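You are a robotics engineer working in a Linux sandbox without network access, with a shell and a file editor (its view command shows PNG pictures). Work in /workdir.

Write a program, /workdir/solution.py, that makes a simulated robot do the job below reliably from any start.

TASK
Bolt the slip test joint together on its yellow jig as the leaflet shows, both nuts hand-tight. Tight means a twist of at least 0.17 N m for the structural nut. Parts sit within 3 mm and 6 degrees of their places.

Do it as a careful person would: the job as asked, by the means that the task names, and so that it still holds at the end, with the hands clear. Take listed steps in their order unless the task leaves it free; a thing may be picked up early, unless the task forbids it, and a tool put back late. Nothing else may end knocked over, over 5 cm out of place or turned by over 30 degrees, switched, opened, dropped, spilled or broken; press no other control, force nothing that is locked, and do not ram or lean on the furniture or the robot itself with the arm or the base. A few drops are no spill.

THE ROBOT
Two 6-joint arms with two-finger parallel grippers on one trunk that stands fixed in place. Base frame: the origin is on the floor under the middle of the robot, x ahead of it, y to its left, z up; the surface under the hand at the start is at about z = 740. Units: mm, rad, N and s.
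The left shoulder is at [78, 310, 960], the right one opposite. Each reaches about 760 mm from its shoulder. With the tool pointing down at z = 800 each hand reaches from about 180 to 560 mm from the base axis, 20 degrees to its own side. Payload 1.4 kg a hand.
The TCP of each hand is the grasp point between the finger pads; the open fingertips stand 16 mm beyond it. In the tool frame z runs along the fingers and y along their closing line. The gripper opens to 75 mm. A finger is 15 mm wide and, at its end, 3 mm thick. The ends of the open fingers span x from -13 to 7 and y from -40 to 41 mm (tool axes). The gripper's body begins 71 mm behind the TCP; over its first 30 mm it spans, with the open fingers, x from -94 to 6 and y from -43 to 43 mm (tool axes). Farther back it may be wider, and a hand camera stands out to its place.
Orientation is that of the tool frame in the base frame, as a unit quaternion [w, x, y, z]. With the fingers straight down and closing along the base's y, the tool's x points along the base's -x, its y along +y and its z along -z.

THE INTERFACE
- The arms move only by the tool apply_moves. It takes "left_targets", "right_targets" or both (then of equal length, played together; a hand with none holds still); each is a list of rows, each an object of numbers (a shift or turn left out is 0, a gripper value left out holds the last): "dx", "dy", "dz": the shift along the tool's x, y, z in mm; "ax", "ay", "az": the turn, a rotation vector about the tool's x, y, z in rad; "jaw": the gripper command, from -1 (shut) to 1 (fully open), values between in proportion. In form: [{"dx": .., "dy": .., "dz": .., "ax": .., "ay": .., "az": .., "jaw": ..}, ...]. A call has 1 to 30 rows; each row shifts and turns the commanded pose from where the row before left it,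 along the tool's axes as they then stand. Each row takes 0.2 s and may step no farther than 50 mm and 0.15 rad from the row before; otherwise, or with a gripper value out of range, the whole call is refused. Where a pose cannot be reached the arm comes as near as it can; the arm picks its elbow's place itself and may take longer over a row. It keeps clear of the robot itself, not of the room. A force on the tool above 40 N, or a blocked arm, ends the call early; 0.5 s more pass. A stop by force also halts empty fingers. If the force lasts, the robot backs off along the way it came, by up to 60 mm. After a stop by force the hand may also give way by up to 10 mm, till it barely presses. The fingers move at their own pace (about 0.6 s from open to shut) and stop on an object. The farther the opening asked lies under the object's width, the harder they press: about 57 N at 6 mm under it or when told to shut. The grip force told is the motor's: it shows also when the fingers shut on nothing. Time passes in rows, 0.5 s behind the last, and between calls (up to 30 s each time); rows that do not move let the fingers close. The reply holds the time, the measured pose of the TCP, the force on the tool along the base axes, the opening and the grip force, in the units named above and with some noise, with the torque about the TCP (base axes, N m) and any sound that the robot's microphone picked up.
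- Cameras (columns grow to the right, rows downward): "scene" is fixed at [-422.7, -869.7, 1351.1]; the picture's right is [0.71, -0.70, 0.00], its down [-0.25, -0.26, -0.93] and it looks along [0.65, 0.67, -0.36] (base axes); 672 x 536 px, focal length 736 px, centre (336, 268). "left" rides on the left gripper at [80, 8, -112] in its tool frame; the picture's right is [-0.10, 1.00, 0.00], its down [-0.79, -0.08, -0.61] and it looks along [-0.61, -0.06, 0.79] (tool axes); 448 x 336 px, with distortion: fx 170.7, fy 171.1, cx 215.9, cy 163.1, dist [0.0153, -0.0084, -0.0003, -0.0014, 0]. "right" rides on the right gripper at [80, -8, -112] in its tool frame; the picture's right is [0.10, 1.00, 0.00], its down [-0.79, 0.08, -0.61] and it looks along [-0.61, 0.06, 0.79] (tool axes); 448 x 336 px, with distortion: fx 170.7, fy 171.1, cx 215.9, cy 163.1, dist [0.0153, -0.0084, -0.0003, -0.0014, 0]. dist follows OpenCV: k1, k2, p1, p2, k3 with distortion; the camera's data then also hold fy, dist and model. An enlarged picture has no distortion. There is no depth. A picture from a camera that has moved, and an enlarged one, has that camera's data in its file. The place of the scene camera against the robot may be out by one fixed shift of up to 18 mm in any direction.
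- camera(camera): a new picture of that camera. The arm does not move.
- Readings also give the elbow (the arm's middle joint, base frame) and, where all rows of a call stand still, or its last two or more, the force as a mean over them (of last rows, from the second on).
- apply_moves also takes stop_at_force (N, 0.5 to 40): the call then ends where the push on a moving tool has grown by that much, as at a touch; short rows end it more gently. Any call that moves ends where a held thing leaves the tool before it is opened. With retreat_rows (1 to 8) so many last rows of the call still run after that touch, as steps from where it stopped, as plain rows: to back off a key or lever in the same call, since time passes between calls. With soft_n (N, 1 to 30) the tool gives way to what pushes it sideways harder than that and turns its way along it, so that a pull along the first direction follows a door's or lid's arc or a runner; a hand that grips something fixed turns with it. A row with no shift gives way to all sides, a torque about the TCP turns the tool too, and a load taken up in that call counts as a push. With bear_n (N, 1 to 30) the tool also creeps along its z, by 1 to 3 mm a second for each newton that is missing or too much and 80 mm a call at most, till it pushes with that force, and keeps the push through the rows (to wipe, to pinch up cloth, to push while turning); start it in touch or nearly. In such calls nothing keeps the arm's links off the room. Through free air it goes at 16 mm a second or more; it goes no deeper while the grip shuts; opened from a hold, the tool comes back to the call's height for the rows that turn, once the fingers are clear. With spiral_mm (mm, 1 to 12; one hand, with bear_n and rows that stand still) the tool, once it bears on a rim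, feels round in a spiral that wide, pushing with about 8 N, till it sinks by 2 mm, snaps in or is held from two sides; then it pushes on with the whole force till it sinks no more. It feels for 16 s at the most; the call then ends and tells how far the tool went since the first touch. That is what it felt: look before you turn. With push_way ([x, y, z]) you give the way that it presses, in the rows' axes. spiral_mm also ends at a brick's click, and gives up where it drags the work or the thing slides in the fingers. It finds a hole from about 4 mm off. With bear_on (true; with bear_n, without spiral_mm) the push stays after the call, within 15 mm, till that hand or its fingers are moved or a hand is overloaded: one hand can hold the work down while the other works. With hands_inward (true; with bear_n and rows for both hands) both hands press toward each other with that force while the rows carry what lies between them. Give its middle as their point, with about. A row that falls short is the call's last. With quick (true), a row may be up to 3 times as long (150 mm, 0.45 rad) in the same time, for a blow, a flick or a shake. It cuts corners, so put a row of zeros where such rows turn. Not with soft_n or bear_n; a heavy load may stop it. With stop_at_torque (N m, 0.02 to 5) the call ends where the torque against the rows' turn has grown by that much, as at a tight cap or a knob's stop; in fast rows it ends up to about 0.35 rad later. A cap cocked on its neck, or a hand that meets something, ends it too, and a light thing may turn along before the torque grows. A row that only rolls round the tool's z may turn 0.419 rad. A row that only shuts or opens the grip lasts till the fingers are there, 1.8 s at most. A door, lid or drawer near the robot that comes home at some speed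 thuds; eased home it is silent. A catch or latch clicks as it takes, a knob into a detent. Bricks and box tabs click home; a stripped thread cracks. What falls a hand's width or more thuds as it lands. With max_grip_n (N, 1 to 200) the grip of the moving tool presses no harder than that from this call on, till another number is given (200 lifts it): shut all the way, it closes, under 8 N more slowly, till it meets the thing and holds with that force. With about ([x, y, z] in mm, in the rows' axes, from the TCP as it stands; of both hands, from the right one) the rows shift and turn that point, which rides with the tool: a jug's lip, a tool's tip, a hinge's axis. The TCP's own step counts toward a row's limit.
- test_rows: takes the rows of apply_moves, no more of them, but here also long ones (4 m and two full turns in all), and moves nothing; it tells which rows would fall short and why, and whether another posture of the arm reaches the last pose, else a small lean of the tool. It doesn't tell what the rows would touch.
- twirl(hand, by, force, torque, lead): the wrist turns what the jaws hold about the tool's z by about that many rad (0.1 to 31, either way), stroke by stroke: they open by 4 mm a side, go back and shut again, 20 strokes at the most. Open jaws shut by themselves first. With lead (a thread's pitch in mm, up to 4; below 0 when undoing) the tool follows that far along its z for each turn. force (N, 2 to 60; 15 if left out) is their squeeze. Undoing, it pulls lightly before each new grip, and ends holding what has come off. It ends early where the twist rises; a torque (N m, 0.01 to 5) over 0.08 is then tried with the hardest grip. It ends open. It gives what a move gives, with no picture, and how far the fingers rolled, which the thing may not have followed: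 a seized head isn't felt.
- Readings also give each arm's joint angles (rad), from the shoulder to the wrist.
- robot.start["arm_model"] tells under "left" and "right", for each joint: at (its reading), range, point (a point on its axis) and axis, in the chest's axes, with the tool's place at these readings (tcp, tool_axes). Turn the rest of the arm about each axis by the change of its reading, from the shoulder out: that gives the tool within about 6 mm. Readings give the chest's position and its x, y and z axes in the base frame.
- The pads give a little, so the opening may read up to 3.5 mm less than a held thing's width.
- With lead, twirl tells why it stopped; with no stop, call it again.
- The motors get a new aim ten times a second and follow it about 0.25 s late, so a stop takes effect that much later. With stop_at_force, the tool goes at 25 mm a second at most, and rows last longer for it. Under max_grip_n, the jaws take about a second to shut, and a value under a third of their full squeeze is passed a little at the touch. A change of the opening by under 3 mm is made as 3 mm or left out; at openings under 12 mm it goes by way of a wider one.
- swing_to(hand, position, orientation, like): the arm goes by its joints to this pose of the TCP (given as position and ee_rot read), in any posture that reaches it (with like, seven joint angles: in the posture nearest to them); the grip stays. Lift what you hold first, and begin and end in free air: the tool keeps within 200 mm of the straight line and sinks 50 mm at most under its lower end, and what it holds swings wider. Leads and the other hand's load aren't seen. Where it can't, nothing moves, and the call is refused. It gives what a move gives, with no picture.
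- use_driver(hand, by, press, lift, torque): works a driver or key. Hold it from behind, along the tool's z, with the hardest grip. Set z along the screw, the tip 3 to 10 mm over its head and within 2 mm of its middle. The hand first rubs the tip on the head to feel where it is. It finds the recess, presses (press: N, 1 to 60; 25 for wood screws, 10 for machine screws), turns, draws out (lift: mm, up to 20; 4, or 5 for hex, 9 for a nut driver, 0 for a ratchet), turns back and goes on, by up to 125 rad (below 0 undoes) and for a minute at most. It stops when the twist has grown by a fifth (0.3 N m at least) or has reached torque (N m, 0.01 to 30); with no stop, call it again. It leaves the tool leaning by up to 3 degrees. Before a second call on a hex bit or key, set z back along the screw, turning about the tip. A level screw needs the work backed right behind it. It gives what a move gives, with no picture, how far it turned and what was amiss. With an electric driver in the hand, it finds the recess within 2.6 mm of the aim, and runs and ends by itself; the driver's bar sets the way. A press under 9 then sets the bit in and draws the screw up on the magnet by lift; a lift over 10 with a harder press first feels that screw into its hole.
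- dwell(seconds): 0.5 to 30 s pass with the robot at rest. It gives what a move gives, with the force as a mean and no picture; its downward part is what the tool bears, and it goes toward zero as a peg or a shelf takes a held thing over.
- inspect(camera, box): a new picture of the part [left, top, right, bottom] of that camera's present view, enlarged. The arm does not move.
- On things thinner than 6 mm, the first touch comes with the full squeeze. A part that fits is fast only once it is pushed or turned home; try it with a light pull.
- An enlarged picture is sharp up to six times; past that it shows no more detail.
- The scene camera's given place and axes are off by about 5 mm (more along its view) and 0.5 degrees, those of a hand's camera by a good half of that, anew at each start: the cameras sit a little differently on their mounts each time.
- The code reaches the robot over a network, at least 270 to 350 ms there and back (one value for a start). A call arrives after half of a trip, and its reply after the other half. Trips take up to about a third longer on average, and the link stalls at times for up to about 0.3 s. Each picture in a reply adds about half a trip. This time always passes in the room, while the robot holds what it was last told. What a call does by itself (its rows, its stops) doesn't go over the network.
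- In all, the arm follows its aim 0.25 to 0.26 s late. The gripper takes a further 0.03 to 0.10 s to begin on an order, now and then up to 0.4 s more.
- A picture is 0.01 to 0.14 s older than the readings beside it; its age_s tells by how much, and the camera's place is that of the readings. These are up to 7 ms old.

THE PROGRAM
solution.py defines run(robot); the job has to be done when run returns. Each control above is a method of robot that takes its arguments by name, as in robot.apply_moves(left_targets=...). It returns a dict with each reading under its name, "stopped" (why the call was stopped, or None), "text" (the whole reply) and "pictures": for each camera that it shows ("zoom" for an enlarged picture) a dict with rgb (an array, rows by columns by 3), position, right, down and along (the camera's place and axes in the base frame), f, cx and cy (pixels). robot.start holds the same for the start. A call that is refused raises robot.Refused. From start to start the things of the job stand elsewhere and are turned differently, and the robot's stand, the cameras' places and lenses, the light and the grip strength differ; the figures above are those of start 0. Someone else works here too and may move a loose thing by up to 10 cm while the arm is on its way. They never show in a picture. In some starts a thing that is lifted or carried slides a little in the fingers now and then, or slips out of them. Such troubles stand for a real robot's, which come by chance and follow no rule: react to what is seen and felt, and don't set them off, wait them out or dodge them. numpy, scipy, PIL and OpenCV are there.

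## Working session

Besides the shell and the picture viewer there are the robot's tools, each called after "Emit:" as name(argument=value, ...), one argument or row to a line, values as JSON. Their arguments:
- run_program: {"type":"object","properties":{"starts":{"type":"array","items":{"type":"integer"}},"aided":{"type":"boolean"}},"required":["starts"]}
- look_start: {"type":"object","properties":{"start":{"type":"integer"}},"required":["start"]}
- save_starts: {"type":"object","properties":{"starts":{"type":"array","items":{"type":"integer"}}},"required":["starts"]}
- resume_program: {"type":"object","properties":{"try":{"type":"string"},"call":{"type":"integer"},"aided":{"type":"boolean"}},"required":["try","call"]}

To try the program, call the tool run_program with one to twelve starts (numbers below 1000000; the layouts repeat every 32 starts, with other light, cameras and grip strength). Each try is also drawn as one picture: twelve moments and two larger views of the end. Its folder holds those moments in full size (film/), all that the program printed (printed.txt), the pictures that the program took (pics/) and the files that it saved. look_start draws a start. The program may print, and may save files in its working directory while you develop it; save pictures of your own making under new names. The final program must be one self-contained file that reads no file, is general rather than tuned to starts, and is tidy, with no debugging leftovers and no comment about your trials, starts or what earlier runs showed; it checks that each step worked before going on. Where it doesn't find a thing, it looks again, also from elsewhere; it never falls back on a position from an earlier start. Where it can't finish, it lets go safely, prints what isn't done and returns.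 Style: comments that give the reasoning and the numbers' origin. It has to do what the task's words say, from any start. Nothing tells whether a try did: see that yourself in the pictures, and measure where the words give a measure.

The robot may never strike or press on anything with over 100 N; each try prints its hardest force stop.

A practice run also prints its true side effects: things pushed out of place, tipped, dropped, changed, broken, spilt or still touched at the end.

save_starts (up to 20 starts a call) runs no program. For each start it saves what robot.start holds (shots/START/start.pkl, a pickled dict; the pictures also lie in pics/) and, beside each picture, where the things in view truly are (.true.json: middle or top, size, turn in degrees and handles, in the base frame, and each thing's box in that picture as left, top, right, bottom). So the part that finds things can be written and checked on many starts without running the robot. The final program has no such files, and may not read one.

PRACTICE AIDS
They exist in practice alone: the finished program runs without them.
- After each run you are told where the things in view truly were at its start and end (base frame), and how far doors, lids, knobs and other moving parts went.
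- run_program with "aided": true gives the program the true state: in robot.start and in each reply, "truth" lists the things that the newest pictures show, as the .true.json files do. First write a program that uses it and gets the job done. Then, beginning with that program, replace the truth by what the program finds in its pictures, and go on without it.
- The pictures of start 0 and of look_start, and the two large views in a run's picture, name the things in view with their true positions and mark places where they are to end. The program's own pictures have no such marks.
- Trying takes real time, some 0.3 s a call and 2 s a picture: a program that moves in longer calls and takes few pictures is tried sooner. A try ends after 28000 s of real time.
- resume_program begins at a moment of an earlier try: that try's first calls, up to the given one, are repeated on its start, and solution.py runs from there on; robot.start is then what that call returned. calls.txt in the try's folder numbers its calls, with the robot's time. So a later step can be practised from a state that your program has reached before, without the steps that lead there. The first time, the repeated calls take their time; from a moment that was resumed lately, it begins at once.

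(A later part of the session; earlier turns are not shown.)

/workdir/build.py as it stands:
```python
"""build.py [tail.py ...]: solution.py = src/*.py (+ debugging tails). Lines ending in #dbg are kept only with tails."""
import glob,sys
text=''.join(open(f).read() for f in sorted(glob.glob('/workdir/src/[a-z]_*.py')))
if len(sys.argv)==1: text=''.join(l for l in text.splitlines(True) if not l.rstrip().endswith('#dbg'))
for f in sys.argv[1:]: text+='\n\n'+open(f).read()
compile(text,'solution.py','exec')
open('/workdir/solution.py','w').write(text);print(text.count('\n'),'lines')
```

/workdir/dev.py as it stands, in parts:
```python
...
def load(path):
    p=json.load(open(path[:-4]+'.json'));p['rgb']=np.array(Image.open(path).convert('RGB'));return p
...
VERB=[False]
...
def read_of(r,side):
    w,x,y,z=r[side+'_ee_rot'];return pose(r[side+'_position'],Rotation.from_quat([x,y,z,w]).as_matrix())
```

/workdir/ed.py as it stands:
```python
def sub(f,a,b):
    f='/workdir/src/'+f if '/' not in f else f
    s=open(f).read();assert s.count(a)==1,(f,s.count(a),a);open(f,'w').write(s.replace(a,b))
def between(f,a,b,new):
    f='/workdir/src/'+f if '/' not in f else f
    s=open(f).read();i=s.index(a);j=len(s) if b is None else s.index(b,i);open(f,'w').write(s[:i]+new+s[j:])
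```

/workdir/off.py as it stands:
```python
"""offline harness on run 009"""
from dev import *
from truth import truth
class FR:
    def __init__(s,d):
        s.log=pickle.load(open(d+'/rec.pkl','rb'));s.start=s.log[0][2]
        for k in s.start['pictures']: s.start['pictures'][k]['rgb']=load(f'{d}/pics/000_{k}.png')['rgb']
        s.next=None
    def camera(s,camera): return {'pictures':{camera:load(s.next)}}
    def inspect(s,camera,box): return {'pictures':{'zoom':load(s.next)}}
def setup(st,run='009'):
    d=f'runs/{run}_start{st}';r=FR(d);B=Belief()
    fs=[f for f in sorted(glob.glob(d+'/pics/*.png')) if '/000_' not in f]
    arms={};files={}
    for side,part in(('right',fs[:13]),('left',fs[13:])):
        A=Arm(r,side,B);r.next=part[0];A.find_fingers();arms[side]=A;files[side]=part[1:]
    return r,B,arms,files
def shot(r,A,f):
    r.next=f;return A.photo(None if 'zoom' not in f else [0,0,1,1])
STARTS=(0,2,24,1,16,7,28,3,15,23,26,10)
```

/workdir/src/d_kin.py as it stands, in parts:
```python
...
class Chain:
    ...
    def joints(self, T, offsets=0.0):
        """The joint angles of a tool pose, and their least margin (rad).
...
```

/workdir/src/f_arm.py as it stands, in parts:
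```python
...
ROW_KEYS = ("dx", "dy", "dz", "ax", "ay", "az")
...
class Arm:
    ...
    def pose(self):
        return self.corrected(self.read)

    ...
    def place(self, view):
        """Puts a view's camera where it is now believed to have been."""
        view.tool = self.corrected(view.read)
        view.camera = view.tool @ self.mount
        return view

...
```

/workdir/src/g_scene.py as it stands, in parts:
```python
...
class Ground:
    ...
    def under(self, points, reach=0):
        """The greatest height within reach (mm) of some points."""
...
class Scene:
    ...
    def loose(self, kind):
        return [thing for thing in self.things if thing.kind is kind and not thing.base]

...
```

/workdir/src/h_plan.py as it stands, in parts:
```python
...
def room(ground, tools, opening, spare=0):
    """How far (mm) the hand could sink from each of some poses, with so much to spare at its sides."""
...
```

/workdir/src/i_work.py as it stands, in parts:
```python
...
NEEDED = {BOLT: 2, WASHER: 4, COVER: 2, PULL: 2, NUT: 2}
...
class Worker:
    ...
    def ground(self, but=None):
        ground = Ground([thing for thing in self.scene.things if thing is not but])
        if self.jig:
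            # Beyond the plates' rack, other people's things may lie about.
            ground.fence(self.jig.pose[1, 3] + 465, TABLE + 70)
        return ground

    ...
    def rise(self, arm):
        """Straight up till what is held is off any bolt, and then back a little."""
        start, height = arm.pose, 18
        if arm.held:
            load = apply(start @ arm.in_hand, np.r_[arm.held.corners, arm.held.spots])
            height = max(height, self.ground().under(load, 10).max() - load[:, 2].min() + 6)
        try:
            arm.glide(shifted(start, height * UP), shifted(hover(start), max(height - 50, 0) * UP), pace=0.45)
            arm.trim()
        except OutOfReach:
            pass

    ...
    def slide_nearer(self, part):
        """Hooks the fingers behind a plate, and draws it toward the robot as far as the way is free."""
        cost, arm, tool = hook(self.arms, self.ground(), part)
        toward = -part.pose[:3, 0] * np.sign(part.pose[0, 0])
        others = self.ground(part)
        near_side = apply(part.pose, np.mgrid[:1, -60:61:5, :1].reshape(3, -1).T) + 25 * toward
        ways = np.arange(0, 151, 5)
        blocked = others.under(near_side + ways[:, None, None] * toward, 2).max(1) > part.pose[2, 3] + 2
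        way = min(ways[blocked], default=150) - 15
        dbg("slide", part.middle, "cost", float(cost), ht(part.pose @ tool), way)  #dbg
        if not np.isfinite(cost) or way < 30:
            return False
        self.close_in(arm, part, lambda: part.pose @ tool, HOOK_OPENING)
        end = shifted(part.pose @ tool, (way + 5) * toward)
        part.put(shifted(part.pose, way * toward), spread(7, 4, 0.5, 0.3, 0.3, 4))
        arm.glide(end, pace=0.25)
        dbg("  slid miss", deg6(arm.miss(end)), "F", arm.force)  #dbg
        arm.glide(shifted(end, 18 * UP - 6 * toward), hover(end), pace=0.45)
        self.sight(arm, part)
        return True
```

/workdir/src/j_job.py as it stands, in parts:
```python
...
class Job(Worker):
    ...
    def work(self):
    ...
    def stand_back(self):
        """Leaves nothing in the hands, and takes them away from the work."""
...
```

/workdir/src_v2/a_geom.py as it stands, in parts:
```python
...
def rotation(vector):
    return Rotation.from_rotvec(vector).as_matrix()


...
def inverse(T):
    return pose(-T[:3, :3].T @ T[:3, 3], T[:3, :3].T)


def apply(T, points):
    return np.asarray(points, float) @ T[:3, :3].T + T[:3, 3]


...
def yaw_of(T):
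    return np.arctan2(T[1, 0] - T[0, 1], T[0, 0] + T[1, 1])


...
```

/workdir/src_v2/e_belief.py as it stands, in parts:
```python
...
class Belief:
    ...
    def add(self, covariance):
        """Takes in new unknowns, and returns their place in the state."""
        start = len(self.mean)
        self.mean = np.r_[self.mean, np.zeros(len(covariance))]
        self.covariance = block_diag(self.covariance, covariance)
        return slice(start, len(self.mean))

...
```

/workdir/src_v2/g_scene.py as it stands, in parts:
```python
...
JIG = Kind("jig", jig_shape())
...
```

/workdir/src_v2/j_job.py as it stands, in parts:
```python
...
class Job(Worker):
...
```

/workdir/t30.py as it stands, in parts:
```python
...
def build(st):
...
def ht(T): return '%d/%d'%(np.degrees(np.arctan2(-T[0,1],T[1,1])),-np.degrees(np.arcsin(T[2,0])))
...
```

```bash
cd /workdir; cat src/j_job.py; cat rec.py
```

```text
# ---------------------------------------------------------------------------
# The job, as the leaflet has it.
# ---------------------------------------------------------------------------

POCKET_TOP, BOLT_TOP = 23.2, 70.3  # over the jig's foot
PITCH = 2.0  # of M16
# The task asks for 0.17 N m. Joint friction and side forces blur the torque by about 0.1 N m.
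HAND_TIGHT = 0.3
# The chamfers catch a part from 2 mm off. One that lands beside them slides away from the shoulder as the
# soft arm presses on, so it is aimed a little short (mm). Later tries cover the line of sight, which is least sure.
SHORTS = (1, 3, 1, -2, 5.5, -4)


class Seat:
    """A part's place on the jig: y along it, the height of the part's underside, and its turn."""

    def __init__(self, kind, y, z, yaw=0.0):
        self.kind, self.y = kind, y
        self.pose = pose([0, y, z], yaw)
        self.rise = (POCKET_TOP if kind is BOLT else BOLT_TOP) - z  # so high over the seat, the part is free


SEATS = [Seat(BOLT, 30, 15), Seat(BOLT, -30, 15), Seat(WASHER, 30, 25), Seat(WASHER, -30, 25), Seat(COVER, 0, 29),
         Seat(PULL, 62, 35, np.pi), Seat(PULL, -62, 35), Seat(COVER, 0, 45),
         Seat(WASHER, 30, 51), Seat(WASHER, -30, 51), Seat(NUT, 30, 55), Seat(NUT, -30, 55)]


class Job(Worker):
    def __init__(self, robot):
        super().__init__(robot)
        self.fitted, self.done = {}, []
        self.misses = 0  # of the present seat

    def bolts(self, seat):
        """The bolts that a part goes over."""
        return [thing for other, thing in self.fitted.items()
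                if other.kind is BOLT and seat.kind is not BOLT and other.y * seat.y >= 0]

    def target(self, seat):
        T = self.jig.pose @ seat.pose
        if seat.kind in (WASHER, NUT):
            T[:2, 3] = apply(self.bolts(seat)[0].pose, [0, 0, 50])[:2]
        return T

    def way_in(self, arm, seat):
        """The cost of fitting the part as it is held, and its turn for that."""
        cost, turn = leaving(arm, self.ground(), seat.kind, self.target(seat), inverse(arm.in_hand)[None], arm.width)
        return cost[0], turn[0]

    def fetch(self, seat):
        """Gets a part into a hand that can bring it to its seat."""
        kind = seat.kind
        for _ in range(6):
            if self.out and self.out.held:
                if np.isfinite(self.way_in(self.out, seat)[0]):
                    return self.out
                self.put_aside(self.out)
            self.search(kind, self.last_seen)
            self.last_seen = None
            parts = self.scene.loose(kind)
            if not parts:
                raise Setback(f"no {kind.name} is to be seen")
            move = plan(self.arms, self.ground(), parts, self.target(seat), self.jig)
            if kind in (COVER, PULL) and (move is None or move.cost > 7):
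                nearest = min(parts, key=lambda part: part.middle[0])
                if nearest.middle[0] > 610 and self.slide_nearer(nearest):
                    continue
            if move is None:
                raise Setback(f"no {kind.name} is within reach")
            self.take(move)
            if move.stop is not None:
                self.set_down(move.arm, move.stop)
        raise Setback(f"no hold on a {kind.name} would do")

    def lower(self, arm, seat):
        """Takes the held part over its bolts or into its pocket: a nut onto the bolt's tip, all else to the seat."""
        cost, turn = self.way_in(arm, seat)
        things = [self.jig] + self.bolts(seat)
        inward = unit((arm.chain.base - self.target(seat)[:3, 3]) * [1, 1, 0])

        def goal(height):
            return shifted(self.target(seat) @ turn @ inverse(arm.in_hand), height * UP)

        def short(height):
            return shifted(goal(height), SHORTS[self.misses % len(SHORTS)] * inward)

        def look():
            if False in self.watch(arm, things)[:1]:
                self.take_bearings(arm)

        def sinks(aim, heights, enough):
            """Aims ever lower till all of the part is low enough. The arm gives about 1 N for each millimetre."""
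            for height in heights:
                arm.glide(*([aim(seat.rise + 3)] if height == heights[0] and aim is short else []), aim(height), pace=0.2)
                self.watch(arm, things)
                T = arm.pose @ arm.in_hand
                off = T[:3, 3] - self.target(seat)[:3, 3]
                dbg("  lowered to", float(height), "off", off, "lean", lean_of(T) / DEG, "enough", float(enough), "F", arm.force, tru(seat.kind, arm))  #dbg
                if np.hypot(*off[:2]) > 3.8:
                    return False
                if off[2] + lean_of(T) * seat.kind.radius / 2 < enough:
                    return True
            return False

        dbg("offer", seat.kind.name, seat.y, "cost", float(cost), "ht", ht(goal(0)), "margin", arm.margin(goal(seat.rise)))  #dbg
        for bolt in things[1:]:
            bolt.loosen(spread(0.2, 0.2, 0.1, 0.3, 0.3, 1))
        self.travel(arm, goal(seat.rise + 34))
        self.take_bearings(arm)
        look()
        self.steer(arm, short, (seat.rise + 18, seat.rise + 7), look, 1.9)
        back = short(seat.rise + 12)
        if seat.kind is NUT:
            entered = sinks(short, (seat.rise - 4, seat.rise - 8), seat.rise - 1)
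        else:
            # Where the fingers have no room lower down, the part slides the last bit by itself.
            drop = max(-1, -room(self.ground(), goal(0)[None], arm.width + 12)[0] + 0.5)
            entered = (sinks(short, (seat.rise - 7, seat.rise - 13), seat.rise - 3)
                       and sinks(goal, (drop, drop - 5), drop + 4.5))
        if not entered:
            self.misses += 1
            arm.glide(back, pace=0.3)
            raise Setback(f"the {seat.kind.name} doesn't go down")

    def on_seat(self, arm, seat, T):
        """Looks, if need be from further back too, whether a part that was let go near a pose lies on its seat."""
        target = self.target(seat)
        period = 2 * np.pi / seat.kind.alike
        target = target @ pose(turn=period * np.round(yaw_of(inverse(target) @ T) / period))
        part = self.scene.add(seat.kind, target, spread(1, 1, 2, 2, 2, 3), self.jig)
        for again in (False, True):
            if again:
                arm = self.overlook(*target[:2, 3], arm)[0]
                part.put(target, spread(1.5, 1.5, 4, 4, 4, 4), self.jig)
            view = arm.close_up(np.vstack([part.corners] + [bolt.corners for bolt in self.bolts(seat)]), 14)
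            for thing in [self.jig] + self.bolts(seat):
                self.scene.measure(arm, view, thing, 60)
            seen = self.scene.measure(arm, view, part)
            off = untwist(part.pose @ inverse(target), target[:3, 3])
            dbg("confirm", seat.kind.name, seat.y, seen, deg6(off), tru(seat.kind, arm))  #dbg
            if seen and off[2] < 3 and lean_of(part.pose) < 4 * DEG:
                # A bolt's head has only half a millimetre of play in its pocket.
                off *= [0, 0, 0, 0, 0, 1] if seat.kind is BOLT else [1, 1, 0, 0, 0, 1]
                part.put(twist(off, target[:3, 3]) @ target, spread(0.35, 0.35, 0.2, 0.2, 0.2, 1.5), self.jig)
                self.fitted[seat] = part
                return True
        if seen:
            part.put(part.pose, spread(1, 1, 1, 2, 2, 3))
        else:
            self.scene.remove(part)
        return False

    # -- the nuts -------------------------------------------------------------------------------

    def stroke(self, arm, seat, angle, height):
        """Turns a nut clockwise from a height over its seat. Tells whether the twist stopped it."""
        axis, start = self.target(seat)[:3, 3], arm.wanted
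        # Till the thread has taken, the hand leans on the nut by 2 mm of the arm's give.
        sink = np.linspace(0, angle * PITCH / (2 * np.pi), 12) + 2 * (height > seat.rise - 4.5) * (np.arange(12) > 0)
        path = arc(start, turned(start, -angle, axis), -angle, axis)
        path[:, 2, 3] -= sink
        # A stop takes effect 0.25 s late, so the hand goes slowly wherever the nut may come to bear.
        pace = 0.3 if height - sink[-1] < 0.7 else 0.7 if height > seat.rise - 4.5 else 1.2
        try:
            arm.follow(path, pace, stop_at_torque=HAND_TIGHT)
        except Halted as halt:
            if "torque" not in str(halt):
                raise
            return True
        dbg("  stroke", angle / DEG, "miss", deg6(arm.miss(path[-1])), "F", arm.force, "M", arm.torque)  #dbg
        return False

    def note_nut(self, seat, height, yaw):
        T = pose(self.target(seat)[:3, 3] + height * UP, yaw)
        self.fitted[seat].put(T, spread(0.4, 0.4, 0.7, 1, 1, 4), self.jig)

    def nut_height(self, seat):
        return self.fitted[seat].pose[2, 3] - self.target(seat)[2, 3]

    def look_at_nut(self, arm, seat):
        nut, cover = self.fitted[seat], self.fitted[SEATS[7]]
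        view = arm.close_up(np.r_[nut.corners, cover.corners], 6)
        for thing in (cover, self.bolts(seat)[0]):
            self.scene.measure(arm, view, thing, 60)
        seen = self.scene.measure(arm, view, nut)
        dbg("  nut", seen, nut.pose[:3, 3] - self.target(seat)[:3, 3], "lean", lean_of(nut.pose) / DEG, "yaw", yaw_of(nut.pose) / DEG, tru(NUT, arm), tru(JIG, arm))  #dbg

    def start_nut(self, arm, seat):
        """Gives the nut on the bolt's tip its first stroke. Come what may, it is then let go and not pulled at."""
        T = arm.pose @ arm.in_hand
        height, before = T[2, 3] - self.target(seat)[2, 3], arm.pose
        angle = stroking(arm, self.ground(), before[None], self.target(seat)[:3, 3])[1][0]
        arm.held = None
        self.fitted[seat] = self.scene.add(NUT, T, spread(1, 1, 1, 1, 1, 1))
        try:
            self.stroke(arm, seat, angle, height)
        finally:
            self.note_nut(seat, min(height, seat.rise - 2.5), yaw_of(arm.pose @ inverse(before) @ T))
        arm.set_opening(NUT_GRIP.opening)

    def run_down(self, seat):
        """Turns a started nut down stroke by stroke, since no hand reaches the bolts upright enough to twirl it."""
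        nut = self.fitted[seat]

        def best_stroke(arm, turns=(0,)):
            grasps = np.concatenate([pose(turn=turn) @ NUT_GRIP.tools for turn in turns])
            tools = pose(nut.pose[:3, 3], yaw_of(nut.pose)) @ grasps
            costs, angles = stroking(arm, self.ground(nut), tools, nut.pose[:3, 3])
            return costs.min(), grasps[costs.argmin()], angles[costs.argmin()]

        def tool(height=0):
            return pose(nut.pose[:3, 3] + height * UP, yaw_of(nut.pose)) @ grasp

        arm = min(self.arms, key=lambda arm: best_stroke(arm, ROUND[:6:2])[0] + 0.6 * (arm is not self.out))
        at_nut = arm is self.out and np.linalg.norm(arm.pose[:3, 3] - nut.middle) < 25
        stops = 0
        # The thread is under eight turns long, and a stroke is at least a flat.
        for _ in range(48):
            cost, grasp, angle = best_stroke(arm)
            dbg(" regrip", arm.side, ht(tool()), "cost", float(cost), angle / DEG)  #dbg
            if not np.isfinite(cost):
                raise Setback("the nut is out of reach")
            if at_nut:
                back = wrap(yaw_of(tool() @ inverse(arm.wanted)) - np.pi / 2) + np.pi / 2
                arm.follow(arc(arm.wanted, tool(1), back, nut.pose[:3, 3]), 1.4)
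                self.look_at_nut(arm, seat)
                arm.trim(0.5)
                dbg("  back, miss", deg6(arm.miss(tool())))  #dbg
                if size_of(arm.miss(tool())) > 2:
                    arm.glide(tool())
            else:
                if self.out:
                    self.rise(self.out)
                self.travel(arm, hover(tool()), NUT_GRIP.opening)
                self.take_bearings(arm)
                self.look_at_nut(arm, seat)
                self.steer(arm, tool, (22, 0), lambda: self.look_at_nut(arm, seat), 2)
                at_nut = True
            arm.set_opening(0)
            dbg("  shut", arm.opening, deg6(arm.miss(tool())), "F", arm.force, "M", arm.torque)  #dbg
            if arm.opening < NUT_GRIP.width - 5:
                self.last_seen = nut.middle
                self.scene.remove(self.fitted.pop(seat))
                raise Setback("the nut is not on its bolt")
            height, yaw, before = self.nut_height(seat), yaw_of(nut.pose), arm.pose
            stopped = self.stroke(arm, seat, angle, height)
            turn = wrap(yaw_of(arm.pose @ inverse(before)) + np.pi / 2) - np.pi / 2
            self.note_nut(seat, height + turn * PITCH / (2 * np.pi), yaw + turn)
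            arm.set_opening(NUT_GRIP.opening)
            dbg("  turned", turn / DEG, stopped)  #dbg
            # It is tight when it sits on its washer, and a fresh grip meets the twist again at once.
            stops = (stops + 1 if -turn < 15 * DEG else 1) if stopped else 0
            if stops >= 2 and self.nut_height(seat) < 1.8:
                self.rise(arm)
                self.look_at_nut(arm, seat)  #dbg
                return
            if stops >= 4:
                raise Setback("the nut jams on its thread")
        raise Setback("the nut doesn't run down")

    # -- the whole job --------------------------------------------------------------------------

    def fit_part(self, seat):
        if seat not in self.fitted:
            arm = self.fetch(seat)
            self.lower(arm, seat)
            if seat.kind is NUT:
                self.start_nut(arm, seat)
            else:
                T = arm.pose @ arm.in_hand
                self.let_go(arm)
                if not self.on_seat(arm, seat, T):
                    raise Setback(f"the {seat.kind.name} is not on its seat")
        if seat.kind is NUT:
            self.run_down(seat)

    def recover(self, seat):
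        """Gets the hand clear after a setback, and takes note of a part that has slipped out."""
        arm = self.out
        if arm is None:
            return
        T = None
        if arm.held:
            arm.set_opening(0)
            if arm.has_slipped():
                T, arm.held = arm.pose @ arm.in_hand, None
                self.last_seen = T[:3, 3]
        if not arm.held and arm.opening < FULLY_OPEN - 5:
            arm.set_opening(min(arm.opening + 14, FULLY_OPEN))
        self.rise(arm)
        if T is not None and seat.kind is not NUT and np.hypot(*(T - self.target(seat))[:2, 3]) < 12:
            self.on_seat(arm, seat, T)

    def work(self):
        self.survey()
        for seat in SEATS:
            if seat in self.fitted: self.done.append(seat); continue  #dbg
            checkpoint(self)  #dbg
            self.misses, trouble = 0, None
            for _ in range(12):
                try:
                    if trouble:
                        self.recover(seat)
                    self.fit_part(seat)
                    break
                except (Setback, Halted) as setback:
                    dbg("SETBACK", setback)  #dbg
                    trouble = setback
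            else:
                raise trouble
            self.done.append(seat)

    def stand_back(self):
        """Leaves nothing in the hands, and takes them away from the work."""
        for _ in range(3):
            try:
                if self.out and self.out.held and not self.out.has_slipped():
                    self.rise(self.out)
                    self.put_aside(self.out)
                elif self.out and len(self.done) < len(SEATS):
                    self.let_go(self.out)
                return self.park()
            except (Setback, Halted):
                continue


def run(robot):
    job = Job(robot)
    restore(job)  #dbg
    try:
        job.work()
    except (Setback, Halted, robot.Refused) as reason:
        print(f"Stopped: {reason}. Not done:", ", ".join(seat.kind.name for seat in SEATS if seat not in job.done))
    job.stand_back()
# ---- recording wrapper (development only)
import pickle as _pk, time as _tm, traceback as _tb, os as _os
_RESUME=None
class _Rec:
    def __init__(s,robot):
        s._r=robot;s.start=robot.start;s.Refused=robot.Refused;s.t=0.;s.truth=[];s.n0=0
        if _RESUME:
            s.ck=_pk.load(open(_RESUME,'rb'));s.start=s.ck['start'];s.n0=s.ck['call']
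            for p in s.start['pictures'].values(): p['rgb']=np.full((336,448,3),99,np.uint8)
        s.log=[('start',{},s._slim(s.start))]
    def _slim(s,r):
        r=dict(r)
        if 'pictures' in r: r['pictures']={k:{a:b for a,b in p.items() if a!='rgb'} for k,p in r['pictures'].items()}
        return r
    def __getattr__(s,name):
        f=getattr(s._r,name)
        def call(**kw):
            r=f(**kw);s.log.append((name,kw,s._slim(r)));s.t=r.get('time_s',s.t)
            if r.get('pictures'): s.truth=r.get('truth',[])
            return r
        return call
_LOGF=None;_R=None
def dbg(*a):
    _LOGF.write('%3d %6.1f '%(_R.n0+len(_R.log)-1,_R.t)+' '.join(str(np.round(x,2).tolist()) if isinstance(x,(np.ndarray,float)) else str(x) for x in a)+'\n');_LOGF.flush()
def deg6(v): return np.round(np.asarray(v)/[1,1,1,DEG,DEG,DEG],1)
def chi(r): H,P,s,C=r.lesson;return float(np.sqrt(s@np.linalg.solve(P,s)))
def tru(kind,arm):
    c=[t for t in _R.truth if kind.name in t['name'] and 'board' not in t['name'] and 'centre' in t]
    if not c: return ''
    t=min(c,key=lambda t:np.linalg.norm(t['centre']-arm.pose[:3,3]));return 'TRUE %s y%s t%s'%([int(v) for v in t['centre']],int(t['yaw']),t.get('tilt'))
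_run=run
def run(robot):
    global _LOGF,_R
    _LOGF=open('dbg.txt','w');_R=_Rec(robot);t=_tm.time();c=_tm.process_time()
    try: _run(_R)
    finally:
        dbg('end; real %.0f s, cpu %.0f s'%(_tm.time()-t,_tm.process_time()-c));_pk.dump(_R.log,open('rec.pkl','wb'))
def ht(T): return '%d/%d'%(np.degrees(np.arctan2(-T[0,1],T[1,1])),-np.degrees(np.arcsin(T[2,0])))
_KINDS={k.name:k for k in (JIG,TRAY,RACK,TUB,LEAFLET,BOLT,WASHER,NUT,COVER,PULL)}
def checkpoint(job):
    S=job.scene;al=S.things+S.spares;ix=lambda t:None if t is None else al.index(t);n=_R.n0+len(_R.log)-1
    d=dict(mean=S.belief.mean,cov=np.float64(S.belief.covariance),n=len(S.things),things=[(t.kind.name,t.block,t.origin,ix(t.base)) for t in al],call=n,
           fitted={SEATS.index(s):ix(t) for s,t in job.fitted.items()},out=job.out and job.out.side,jig=ix(job.jig),
           arms=[{k:v for k,v in a.__dict__.items() if k not in('robot','belief','chain','wide','held')} for a in job.arms],start=_R.log[0][2])
    dbg('CHECKPOINT',len(job.fitted))
    if len(job.fitted) in (0,5,10): _pk.dump(d,open('ck%d.pkl'%len(job.fitted),'wb'))
def restore(job):
    if not _RESUME: return
    d=_R.ck;S=job.scene;al=[Thing(S.belief) for _ in d['things']];S.belief.mean,S.belief.covariance=d['mean'],d['cov']
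    for t,(k,b,o,base) in zip(al,d['things']): t.kind,t.block,t.origin,t.base=_KINDS[k],b,o,None if base is None else al[base]
    S.things,S.spares=al[:d['n']],al[d['n']:];job.fitted={SEATS[k]:al[v] for k,v in d['fitted'].items()};job.jig=al[d['jig']]
    for a,v in zip(job.arms,d['arms']): a.__dict__.update(v)
    job.out=next((a for a in job.arms if a.side==d['out']),None);job.checked=list(job.arms);job.survey=lambda:None
```

```bash
cd /workdir; cat t30.py; cat dev.py; cat t44.py; cat truth.py; python - <<'E'
import pickle
s=pickle.load(open('shots/0/start.pkl','rb'));print(s.keys());print(s['pictures']['left'].keys())
E
```

```text
from off import *
from truth import truth
KN={'structural bolt':BOLT,'structural nut':NUT,'hardened washer':WASHER,'cover plate':COVER,'pull plate':PULL,'bolt board':TRAY,'plate board':RACK}
LEAF={0:36,2:38,24:14,3:-37,15:-15,23:-5,1:0,16:21,7:16,28:0,26:-17,10:-22}
SEATS=[(BOLT,30,15,0),(BOLT,-30,15,0),(WASHER,30,25,0),(WASHER,-30,25,0),(COVER,0,29,0),(PULL,62,35,np.pi),(PULL,-62,35,0),(COVER,0,45,0),(WASHER,30,51,0),(WASHER,-30,51,0),(NUT,30,55,0),(NUT,-30,55,0)]
r=FR('runs/009_start0')
def build(st):
    B=Belief();arms=[Arm(r,s,B) for s in('right','left')];S=Scene(B);TR=truth(st);d=spread(1,1,1,1,1,1)
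    W=[t['centre'] for t in TR if 'washer' in t['name']];jy=min((-100,-50,0,50,100),key=lambda y:abs(y-255-np.mean([w[1]-35 for w in W])))
    J=S.add(JIG,pose([550,jy,740]),d);S.add(TUB,pose([605,jy-488,740]),d);S.add(LEAFLET,pose([725,jy+LEAF.get(st,0),740]),d)
    pulls=sorted([t['centre'][0] for t in TR if t['name']=='pull plate'])
    for t in TR:
        k=KN.get(t['name'])
        if not k: continue
        yaw=(t['yaw']+90)*DEG;p=[*t['centre'][:2],t['foot_top_z'][0]]
        if k is BOLT and t['centre'][2]<755: T=pose([p[0]-4.7,p[1],740],0)@LYING
        elif k is PULL: T=pose(p,wrap(yaw,np.pi)+(np.pi if p[0]<630 else 0))
        else: T=pose(p,yaw)
        S.add(k,T,d)
    if not S.loose(TRAY): S.add(TRAY,pose([np.mean([w[0] for w in W])+55,np.mean([w[1] for w in W])-35,740]),d)
    if not S.loose(RACK): C=[t for t in TR if 'plate' in t['name']];S.add(RACK,pose([*np.mean([t['centre'][:2] for t in C],0),740],wrap((C[0]['yaw']+90)*DEG,np.pi)),d)
    return arms,S,J,d
def ht(T): return '%d/%d'%(np.degrees(np.arctan2(-T[0,1],T[1,1])),-np.degrees(np.arcsin(T[2,0])))
if __name__=='__main__':
  for st in map(int,sys.argv[1:]):
    arms,S,J,d=build(st);line=f'{st}:';t0=time.time()
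    for kind,y,z,yaw in SEATS:
        seat=J.pose@pose([0,y,z],yaw)
        for leg in range(3):
            if not S.loose(kind): line+=' (none)';break
            G=Ground(S.things);m=plan(arms,G,S.loose(kind),seat,J)
            if kind is PULL and (m is None or m.cost>7):
                p=S.loose(kind)[0];c,a,T=hook(arms,G,p);line+=f' hook(was {m.cost if m else 99:.1f}) c{c:.1f} {ht(p.pose@T)} m{a.margin(p.pose@T):.2f}';p.put(shifted(p.pose,[-85,0,0]),d);continue
            if m is None: line+=f' **{kind.name} NO PLAN {[p.middle.round() for p in S.loose(kind)]}**';break
            if m.cost>4.5 or m.stop is not None or leg: line+=f' {kind.name[:4]}{m.part.middle[0]:.0f}{m.arm.side[0].upper()} c{m.cost:.1f} {ht(m.tool)} m{m.arm.margin(m.tool):.2f}'+(f' sk{(m.skew/DEG).round()}' if m.skew.any() else '')+(' >mat' if m.stop is not None else ';')
            if m.stop is None: m.part.put(seat,d,J);break
            m.part.put(m.stop,d)
    print(line,f'[{time.time()-t0:.0f}s]',flush=True)
import json,glob,pickle,os,sys,time
from PIL import Image
for _f in sorted(glob.glob('/workdir/src/[a-z]_*.py')): exec(compile(open(_f).read(),_f,'exec'))
np.set_printoptions(suppress=True,linewidth=200,precision=2)
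def load(path):
    p=json.load(open(path[:-4]+'.json'));p['rgb']=np.array(Image.open(path).convert('RGB'));return p
def draw(view,bodies,cover=(),s=2,col=(255,0,255),img=None,limit=1500):
    if img is None: img=cv2.resize(view.rgb,None,fx=s,fy=s,interpolation=cv2.INTER_CUBIC)
    c=Contour(view,bodies,cover,limit)
    if len(c):
        for u in view.pixels(c.points)[0]: cv2.circle(img,(int(((u[0]+.5)*s-.5)*16),int(((u[1]+.5)*s-.5)*16)),10,col,-1,cv2.LINE_AA,4)
    return img
def sheet(imgs,cols,out='v/a.png'):
    h=max(i.shape[0] for i in imgs);w=max(i.shape[1] for i in imgs);rows=(len(imgs)+cols-1)//cols
    M=np.zeros((h*rows,w*cols,3),np.uint8)
    for k,i in enumerate(imgs): M[k//cols*h:k//cols*h+i.shape[0],k%cols*w:k%cols*w+i.shape[1]]=i
    Image.fromarray(M).save('/workdir/'+out)
VERB=[False]
def dbg(*a):
    if VERB[0]: print(' '.join(str(np.round(x,2).tolist()) if isinstance(x,(np.ndarray,float)) else str(x) for x in a))
def deg6(v): return np.round(np.asarray(v)/[1,1,1,DEG,DEG,DEG],1)
def chi(r): H,P,s,C=r.lesson;return float(np.sqrt(s@np.linalg.solve(P,s)))
def run_log(d):
    """the calls of a try; picture calls get r['file']"""
    L=pickle.load(open(d+'/rec.pkl','rb'));fs=[f for f in sorted(glob.glob(d+'/pics/*.png'),key=lambda f:int(os.path.basename(f).split('_')[0])) if '/000_' not in f]
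    pc=[r for n,kw,r in L[1:] if n in('camera','inspect')]
    for r,f in zip(pc,fs[len(fs)-len(pc):]): r['file']=f
    return L
def read_of(r,side):
    w,x,y,z=r[side+'_ee_rot'];return pose(r[side+'_position'],Rotation.from_quat([x,y,z,w]).as_matrix())
exec(open('dev.py').read())
import re
for d in sorted(sum((glob.glob('runs/%s_start*'%a) for a in sys.argv[1:]),[])):
    L=pickle.load(open(d+'/rec.pkl','rb'));cur=None;acc=[];out=[]
    def flush():
        if acc: a=np.array(acc);out.append('%s %d/%d n%d (%.1f %.1f)'%(cur[0][:3],cur[2],cur[3],len(a),*a.mean(0)[:2]))
        acc.clear()
    for line in open(d+'/dbg.txt'):
        m=re.match(r'\s*(\d+)\s+\S+ offer (\D+) (-?\d+) cost \S+ ht (-?\d+)/(-?\d+)',line)
        if m: flush();cur=(m[2],int(m[3]),int(m[4]),int(m[5]))
        if ' take ' in line: flush();cur=None
        m=re.match(r'\s*(\d+)\s+\S+\s+line up miss (\[.*?\])',line)
        if m and cur:
            T=L[int(m[1])][2].get('truth',[]);miss=np.array(eval(m[2]))
            jig=[t for t in T if 'jig' in t['name']]
            if not jig: continue
            jy=jig[0]['centre'][1]
            c=[t for t in T if cur[0] in t['name'] and 'board' not in t['name'] and abs(t['centre'][0]-550)<30 and abs(t['centre'][1]-jy-cur[1])<30]
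            if not c: continue
            p=np.array(max(c,key=lambda t:t['centre'][2])['centre'][:2])
            b=[t for t in T if 'structural bolt' in t['name'] and abs(t['centre'][1]-jy-cur[1])<8 and abs(t['centre'][0]-550)<10]
            goal=np.array(b[0]['centre'][:2]) if b and cur[0] in('washer','nut') else np.array([550,jy+cur[1]])
            e=(p-goal)+miss[:2];h=cur[2]*DEG
            acc.append([e@[np.cos(h),np.sin(h)],e@[-np.sin(h),np.cos(h)]])
    flush();print(d[5:],'; '.join(out))
import json,glob,numpy as np
def truth(s):
    out={}
    for f in glob.glob(f'/workdir/shots/{s}/pics/*.true.json'):
        d=json.load(open(f));d=d if isinstance(d,list) else d.get('things',d)
        for t in d: out[(t['name'],tuple(t.get('centre',t.get('top'))))]=t
    return list(out.values())
if __name__=='__main__':
    print(truth(0)[0])
    for s in range(32):
        T=truth(s);g=lambda n:[t for t in T if n in t['name']]
        jy=g('jig')[0]['centre'][1] if g('jig') else np.nan
        f=lambda n:' '.join('(%d,%d%s)'%(t['centre'][0],t['centre'][1]-(jy if jy==jy else 0),'' if n!='structural bolt' else ',%d'%t['centre'][2]) for t in g(n))
        print(s,jy,'bolt',f('structural bolt'),'nut',f('nut'),'tray',f('bolt board'),'tub',f('tub'),'rack',f('plate board'))
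dict_keys(['stopped', 'text', 'time_s', 'left_position', 'left_ee_rot', 'left_contact_force', 'left_torque', 'left_gripper_width', 'left_gripper_force', 'left_joint angles', 'left_elbow', 'right_position', 'right_ee_rot', 'right_contact_force', 'right_torque', 'right_gripper_width', 'right_gripper_force', 'right_joint angles', 'right_elbow', 'chest position', 'chest axes', 'pictures', 'arm_model'])
dict_keys(['position', 'right', 'down', 'along', 'f', 'cx', 'cy', 'fy', 'dist', 'model', 'age_s', 'rgb'])
```

```bash
cd /workdir; cat > mock.py <<'E'
"""mock.py START..: runs the whole flow against a perfect robot with stubbed vision (finds Python errors, bad rows, collisions)."""
import t30
from t30 import *
import off
G=off.__dict__
for k in ('tru',): G[k]=lambda *a:''
G['ht']=ht;G['checkpoint']=lambda job:None;G['restore']=lambda job:None
class Refused(Exception): pass
class Mock:
    Refused=Refused
    def __init__(s,st):
        s.start=pickle.load(open('shots/%d/start.pkl'%st,'rb'));s.T={k:read_of(s.start,k) for k in('left','right')};s.w={'left':75.,'right':75.};s.t=0;s.turn={};s.calls=0;s.pics=0;s.minm=9;s.worst=(99,)
    def reply(s,stopped=None):
        r={'stopped':stopped}
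        for k,T in s.T.items():
            x,y,z,w=Rotation.from_matrix(T[:3,:3]).as_quat();r.update({k+'_position':T[:3,3],k+'_ee_rot':[w,x,y,z],k+'_gripper_width':s.w[k],k+'_torque':[0,0,0],k+'_contact_force':[0,0,0]})
        return r
    def apply_moves(s,left_targets=None,right_targets=None,stop_at_torque=None,**kw):
        k='left' if left_targets else 'right';rows=left_targets or right_targets;arm=next(a for a in s.job.arms if a.side==k);assert 1<=len(rows)<=30;s.calls+=1;s.t+=.8
        for row in rows:
            v=np.array([row[c] for c in ROW_KEYS]);assert np.isfinite(v).all()
            if np.linalg.norm(v[:3])>50 or np.linalg.norm(v[3:])>.15: raise Refused('step %s'%v)
        for row in rows:
            v=np.array([row[c] for c in ROW_KEYS]);T=s.T[k]@pose(v[:3],rotation(v[3:]));s.t+=.2
            m=arm.chain.joints(T)[1];s.minm=min(s.minm,m)
            if m<=0: print('   UNREACHABLE',k,T[:3,3],ht(T));return {**s.reply(),'out of reach':1}
            if stop_at_torque:
                b=np.sign(T[1,3]-s.job.jig.pose[1,3]);d=-yaw_of(T@inverse(s.T[k]))
                if s.turn.get(b,0)+d>6.6*2*np.pi: return s.reply('the torque rose')
                s.turn[b]=s.turn.get(b,0)+d
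            s.T[k]=T
            if 'jaw' in row:
                s.w[k]=(row['jaw']+1)*37.5
                if row['jaw']==-1: s.w[k]=s.width()
        return s.reply()
def photo(arm,box=None):
    v=type('V',(),{})();v.read=arm.read;arm.robot.t+=.5;arm.robot.pics+=1;return arm.place(v)
Arm.photo=photo;Arm.find_fingers=lambda a:True;Arm.find_held=lambda a,v,c:True;Scene.measure=lambda *a:True
for st in map(int,sys.argv[1:] if __name__=='__main__' else []):
    VERB[0]=bool(os.environ.get('V'));t0=time.time()
    R=Mock(st);job=Job(R);R.job=job;_,S,J,d=build(st)
    for t in S.things: job.scene.add(t.kind,t.pose,d)
    job.jig=job.scene.loose(JIG)[0];job.survey=lambda:None
    for k in NEEDED:
        if len(job.scene.loose(k))<NEEDED[k]: print('  only',len(job.scene.loose(k)),k.name)
    take=job.take
    def take2(m): R.width=lambda:m.grip.width-1;take(m)
    job.take=take2;job.scan=lambda *a:None
    try: job.work()
    except Setback as e: print('  gave up',e)
    job.stand_back();print(st,'done',len(job.done),'time %.0f calls %d pics %d min margin %.3f real %.0f'%(R.t,R.calls,R.pics,R.minm,time.time()-t0),flush=True)
E
head -20 off.py; V=1 timeout 500 python mock.py 0 2>&1 | grep -v "travel\|  at \|shut" | cut -c1-170 | tail -90
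```

```text
"""offline harness on run 009"""
from dev import *
from truth import truth
class FR:
    def __init__(s,d):
        s.log=pickle.load(open(d+'/rec.pkl','rb'));s.start=s.log[0][2]
        for k in s.start['pictures']: s.start['pictures'][k]['rgb']=load(f'{d}/pics/000_{k}.png')['rgb']
        s.next=None
    def camera(s,camera): return {'pictures':{camera:load(s.next)}}
    def inspect(s,camera,box): return {'pictures':{'zoom':load(s.next)}}
def setup(st,run='009'):
    d=f'runs/{run}_start{st}';r=FR(d);B=Belief()
    fs=[f for f in sorted(glob.glob(d+'/pics/*.png')) if '/000_' not in f]
    arms={};files={}
    for side,part in(('right',fs[:13]),('left',fs[13:])):
        A=Arm(r,side,B);r.next=part[0];A.find_fingers();arms[side]=A;files[side]=part[1:]
    return r,B,arms,files
def shot(r,A,f):
    r.next=f;return A.photo(None if 'zoom' not in f else [0,0,1,1])
STARTS=(0,2,24,1,16,7,28,3,15,23,26,10)
Traceback (most recent call last):
  File "/workdir/mock.py", line 49, in <module>
    try: job.work()
         ~~~~~~~~^^
  File "/workdir/src/j_job.py", line 299, in work
    checkpoint(self)  #dbg
    ^^^^^^^^^^
NameError: name 'checkpoint' is not defined. Did you mean: 'breakpoint'?
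```

```bash
cd /workdir; sed -i 's/^import off$/import dev/; s/^G=off.__dict__/G=dev.__dict__/' mock.py; V=1 timeout 500 python mock.py 0 2>&1 | grep -v "travel\|  at \|shut\|lowered\|confirm" | cut -c1-150 | tail -70
```

```text
take bolt [360.0, -270.0, 767.65] right cost 0.56 ht -57/29 skew [0.0, 0.0] 
offer bolt 30 cost 0.2 ht 50/29 margin 0.98
take bolt [721.83, -269.0, 750.34] right cost 8.84 ht 0/44 skew [0.0, 0.0] stop
take bolt [402.27, -46.08, 752.34] left cost 5.88 ht 59/-35 skew [0.0, 0.0] 
offer bolt -30 cost 1.38 ht -29/59 margin 1.14
take washer [548.0, -306.0, 760.0] right cost 0.4 ht -4/29 skew [0.0, 0.0] 
offer washer 30 cost 0.17 ht 29/29 margin 0.98
take washer [479.0, -302.0, 760.0] right cost 0.35 ht -3/19 skew [0.0, 0.0] 
offer washer -30 cost 0.18 ht 19/19 margin 0.61
take cover plate [425.0, 186.0, 761.0] right cost 1.72 ht 88/45 skew [0.0, 0.0] 
offer cover plate 0 cost 0.74 ht 89/45 margin 0.71
take pull plate [585.0, 183.0, 763.0] left cost 2.99 ht -77/48 skew [14.0, 0.0] 
offer pull plate 62 cost 0.86 ht -90/48 margin 0.6
slide [665.0, 182.0, 763.0] cost 0.83 -1/48 95
  slid miss [0.0, -0.0, -0.0, 0.0, 0.0, 0.0] F [0.0, 0.0, 0.0]
SETBACK no pull plate is within reach
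SETBACK no pull plate is within reach
SETBACK no pull plate is within reach
SETBACK no pull plate is within reach
SETBACK no pull plate is within reach
SETBACK no pull plate is within reach
SETBACK no pull plate is within reach
   UNREACHABLE left [ 401.13  186.13 1235.36] -1/48
  HALTED out of reach [0.0, 0.0, 0.0] [0.0, 0.0, 0.0]
SETBACK no pull plate is within reach
   UNREACHABLE left [ 407.22  186.5  1236.94] 0/47
  HALTED out of reach [0.0, 0.0, 0.0] [0.0, 0.0, 0.0]
SETBACK no pull plate is within reach
   UNREACHABLE left [ 407.22  186.5  1233.18] -1/47
  HALTED out of reach [0.0, 0.0, 0.0] [0.0, 0.0, 0.0]
SETBACK no pull plate is within reach
   UNREACHABLE left [ 407.22  186.5  1233.18] -1/47
  HALTED out of reach [0.0, 0.0, 0.0] [0.0, 0.0, 0.0]
SETBACK no pull plate is within reach
   UNREACHABLE left [ 407.22  186.5  1233.18] -1/47
  HALTED out of reach [0.0, 0.0, 0.0] [0.0, 0.0, 0.0]
SETBACK no pull plate is within reach
  gave up no pull plate is within reach
   UNREACHABLE left [ 407.22  186.5  1233.18] -1/47
  HALTED out of reach [0.0, 0.0, 0.0] [0.0, 0.0, 0.0]
0 done 6 time 270 calls 107 pics 85 min margin -0.084 real 31
```

```bash
cd /workdir; python - <<'E'
from ed import *
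sub('i_work.py',"way = min(ways[blocked], default=150) - 15","way = min(ways[blocked], default=150) - 25  # a finger has to fit in front of it")
sub('i_work.py','''        start, height = arm.pose, 18
        if arm.held:
            load = apply(start @ arm.in_hand, np.r_[arm.held.corners, arm.held.spots])
            height = max(height, self.ground().under(load, 10).max() - load[:, 2].min() + 6)
        try:
''','''        start, ground = arm.pose, self.ground()
        free, height = room(ground, start[None], arm.opening, 6)[0], 18
        if arm.held:
            load = apply(start @ arm.in_hand, np.r_[arm.held.corners, arm.held.spots])
            free = min(free, load[:, 2].min() - ground.under(load, 10).max())
            height = max(height, 6 - free)
        if free > 45:
            return
        try:
''')
E
cat > m2.sh <<'E'
for s in "$@"; do V=1 python mock.py $s 2>&1 | grep "SETBACK\|UNREACH\|Error\|File\|done\|gave up\|only\|stop$\|slide\|put aside" | cut -c1-150 | uniq | head -12; done
E
(bash m2.sh 0 3 23 > /tmp/a.txt &  bash m2.sh 7 2 15 > /tmp/b.txt; wait); cat /tmp/a.txt /tmp/b.txt
```

```text
take bolt [721.83, -269.0, 750.34] right cost 8.84 ht 0/44 skew [0.0, 0.0] stop
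slide [665.0, 182.0, 763.0] cost 0.83 -1/48 85
take pull plate [580.01, 183.48, 763.0] left cost 5.37 ht -77/29 skew [14.0, 0.0] stop
0 done 12 time 1029 calls 360 pics 205 min margin 0.077 real 70
slide [668.0, 209.0, 763.0] cost 0.83 5/47 85
take pull plate [583.47, 200.12, 763.0] left cost 4.92 ht -77/34 skew [7.0, 0.0] stop
take cover plate [509.0, 191.0, 761.0] left cost 5.91 ht -83/19 skew [0.0, 0.0] stop
3 done 12 time 1014 calls 360 pics 205 min margin 0.083 real 75
slide [667.0, 347.0, 763.0] cost 0.75 -4/48 85
take pull plate [582.21, 352.93, 763.0] left cost 6.82 ht 71/29 skew [-14.0, 0.0] stop
23 done 12 time 1036 calls 359 pics 203 min margin 0.136 real 79
slide [667.0, 272.0, 763.0] cost 0.7 -4/45 125
take pull plate [542.3, 280.72, 763.0] left cost 4.94 ht 78/19 skew [-7.0, 0.0] stop
7 done 12 time 1018 calls 355 pics 200 min margin 0.136 real 66
take bolt [715.83, -390.0, 750.34] right cost 10.11 ht 0/39 skew [0.0, -10.0] stop
slide [666.0, 216.0, 763.0] cost 0.78 6/47 85
take pull plate [581.63, 205.64, 763.0] left cost 4.71 ht -75/29 skew [7.0, 0.0] stop
2 done 12 time 1026 calls 360 pics 205 min margin 0.136 real 78
slide [665.0, 192.0, 763.0] cost 0.79 -1/48 85
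take pull plate [580.01, 193.48, 763.0] left cost 5.35 ht -77/29 skew [14.0, 0.0] stop
15 done 12 time 982 calls 348 pics 197 min margin 0.136 real 69
```

```bash
cd /workdir; python build.py rec.py
```

```text
2182 lines
```

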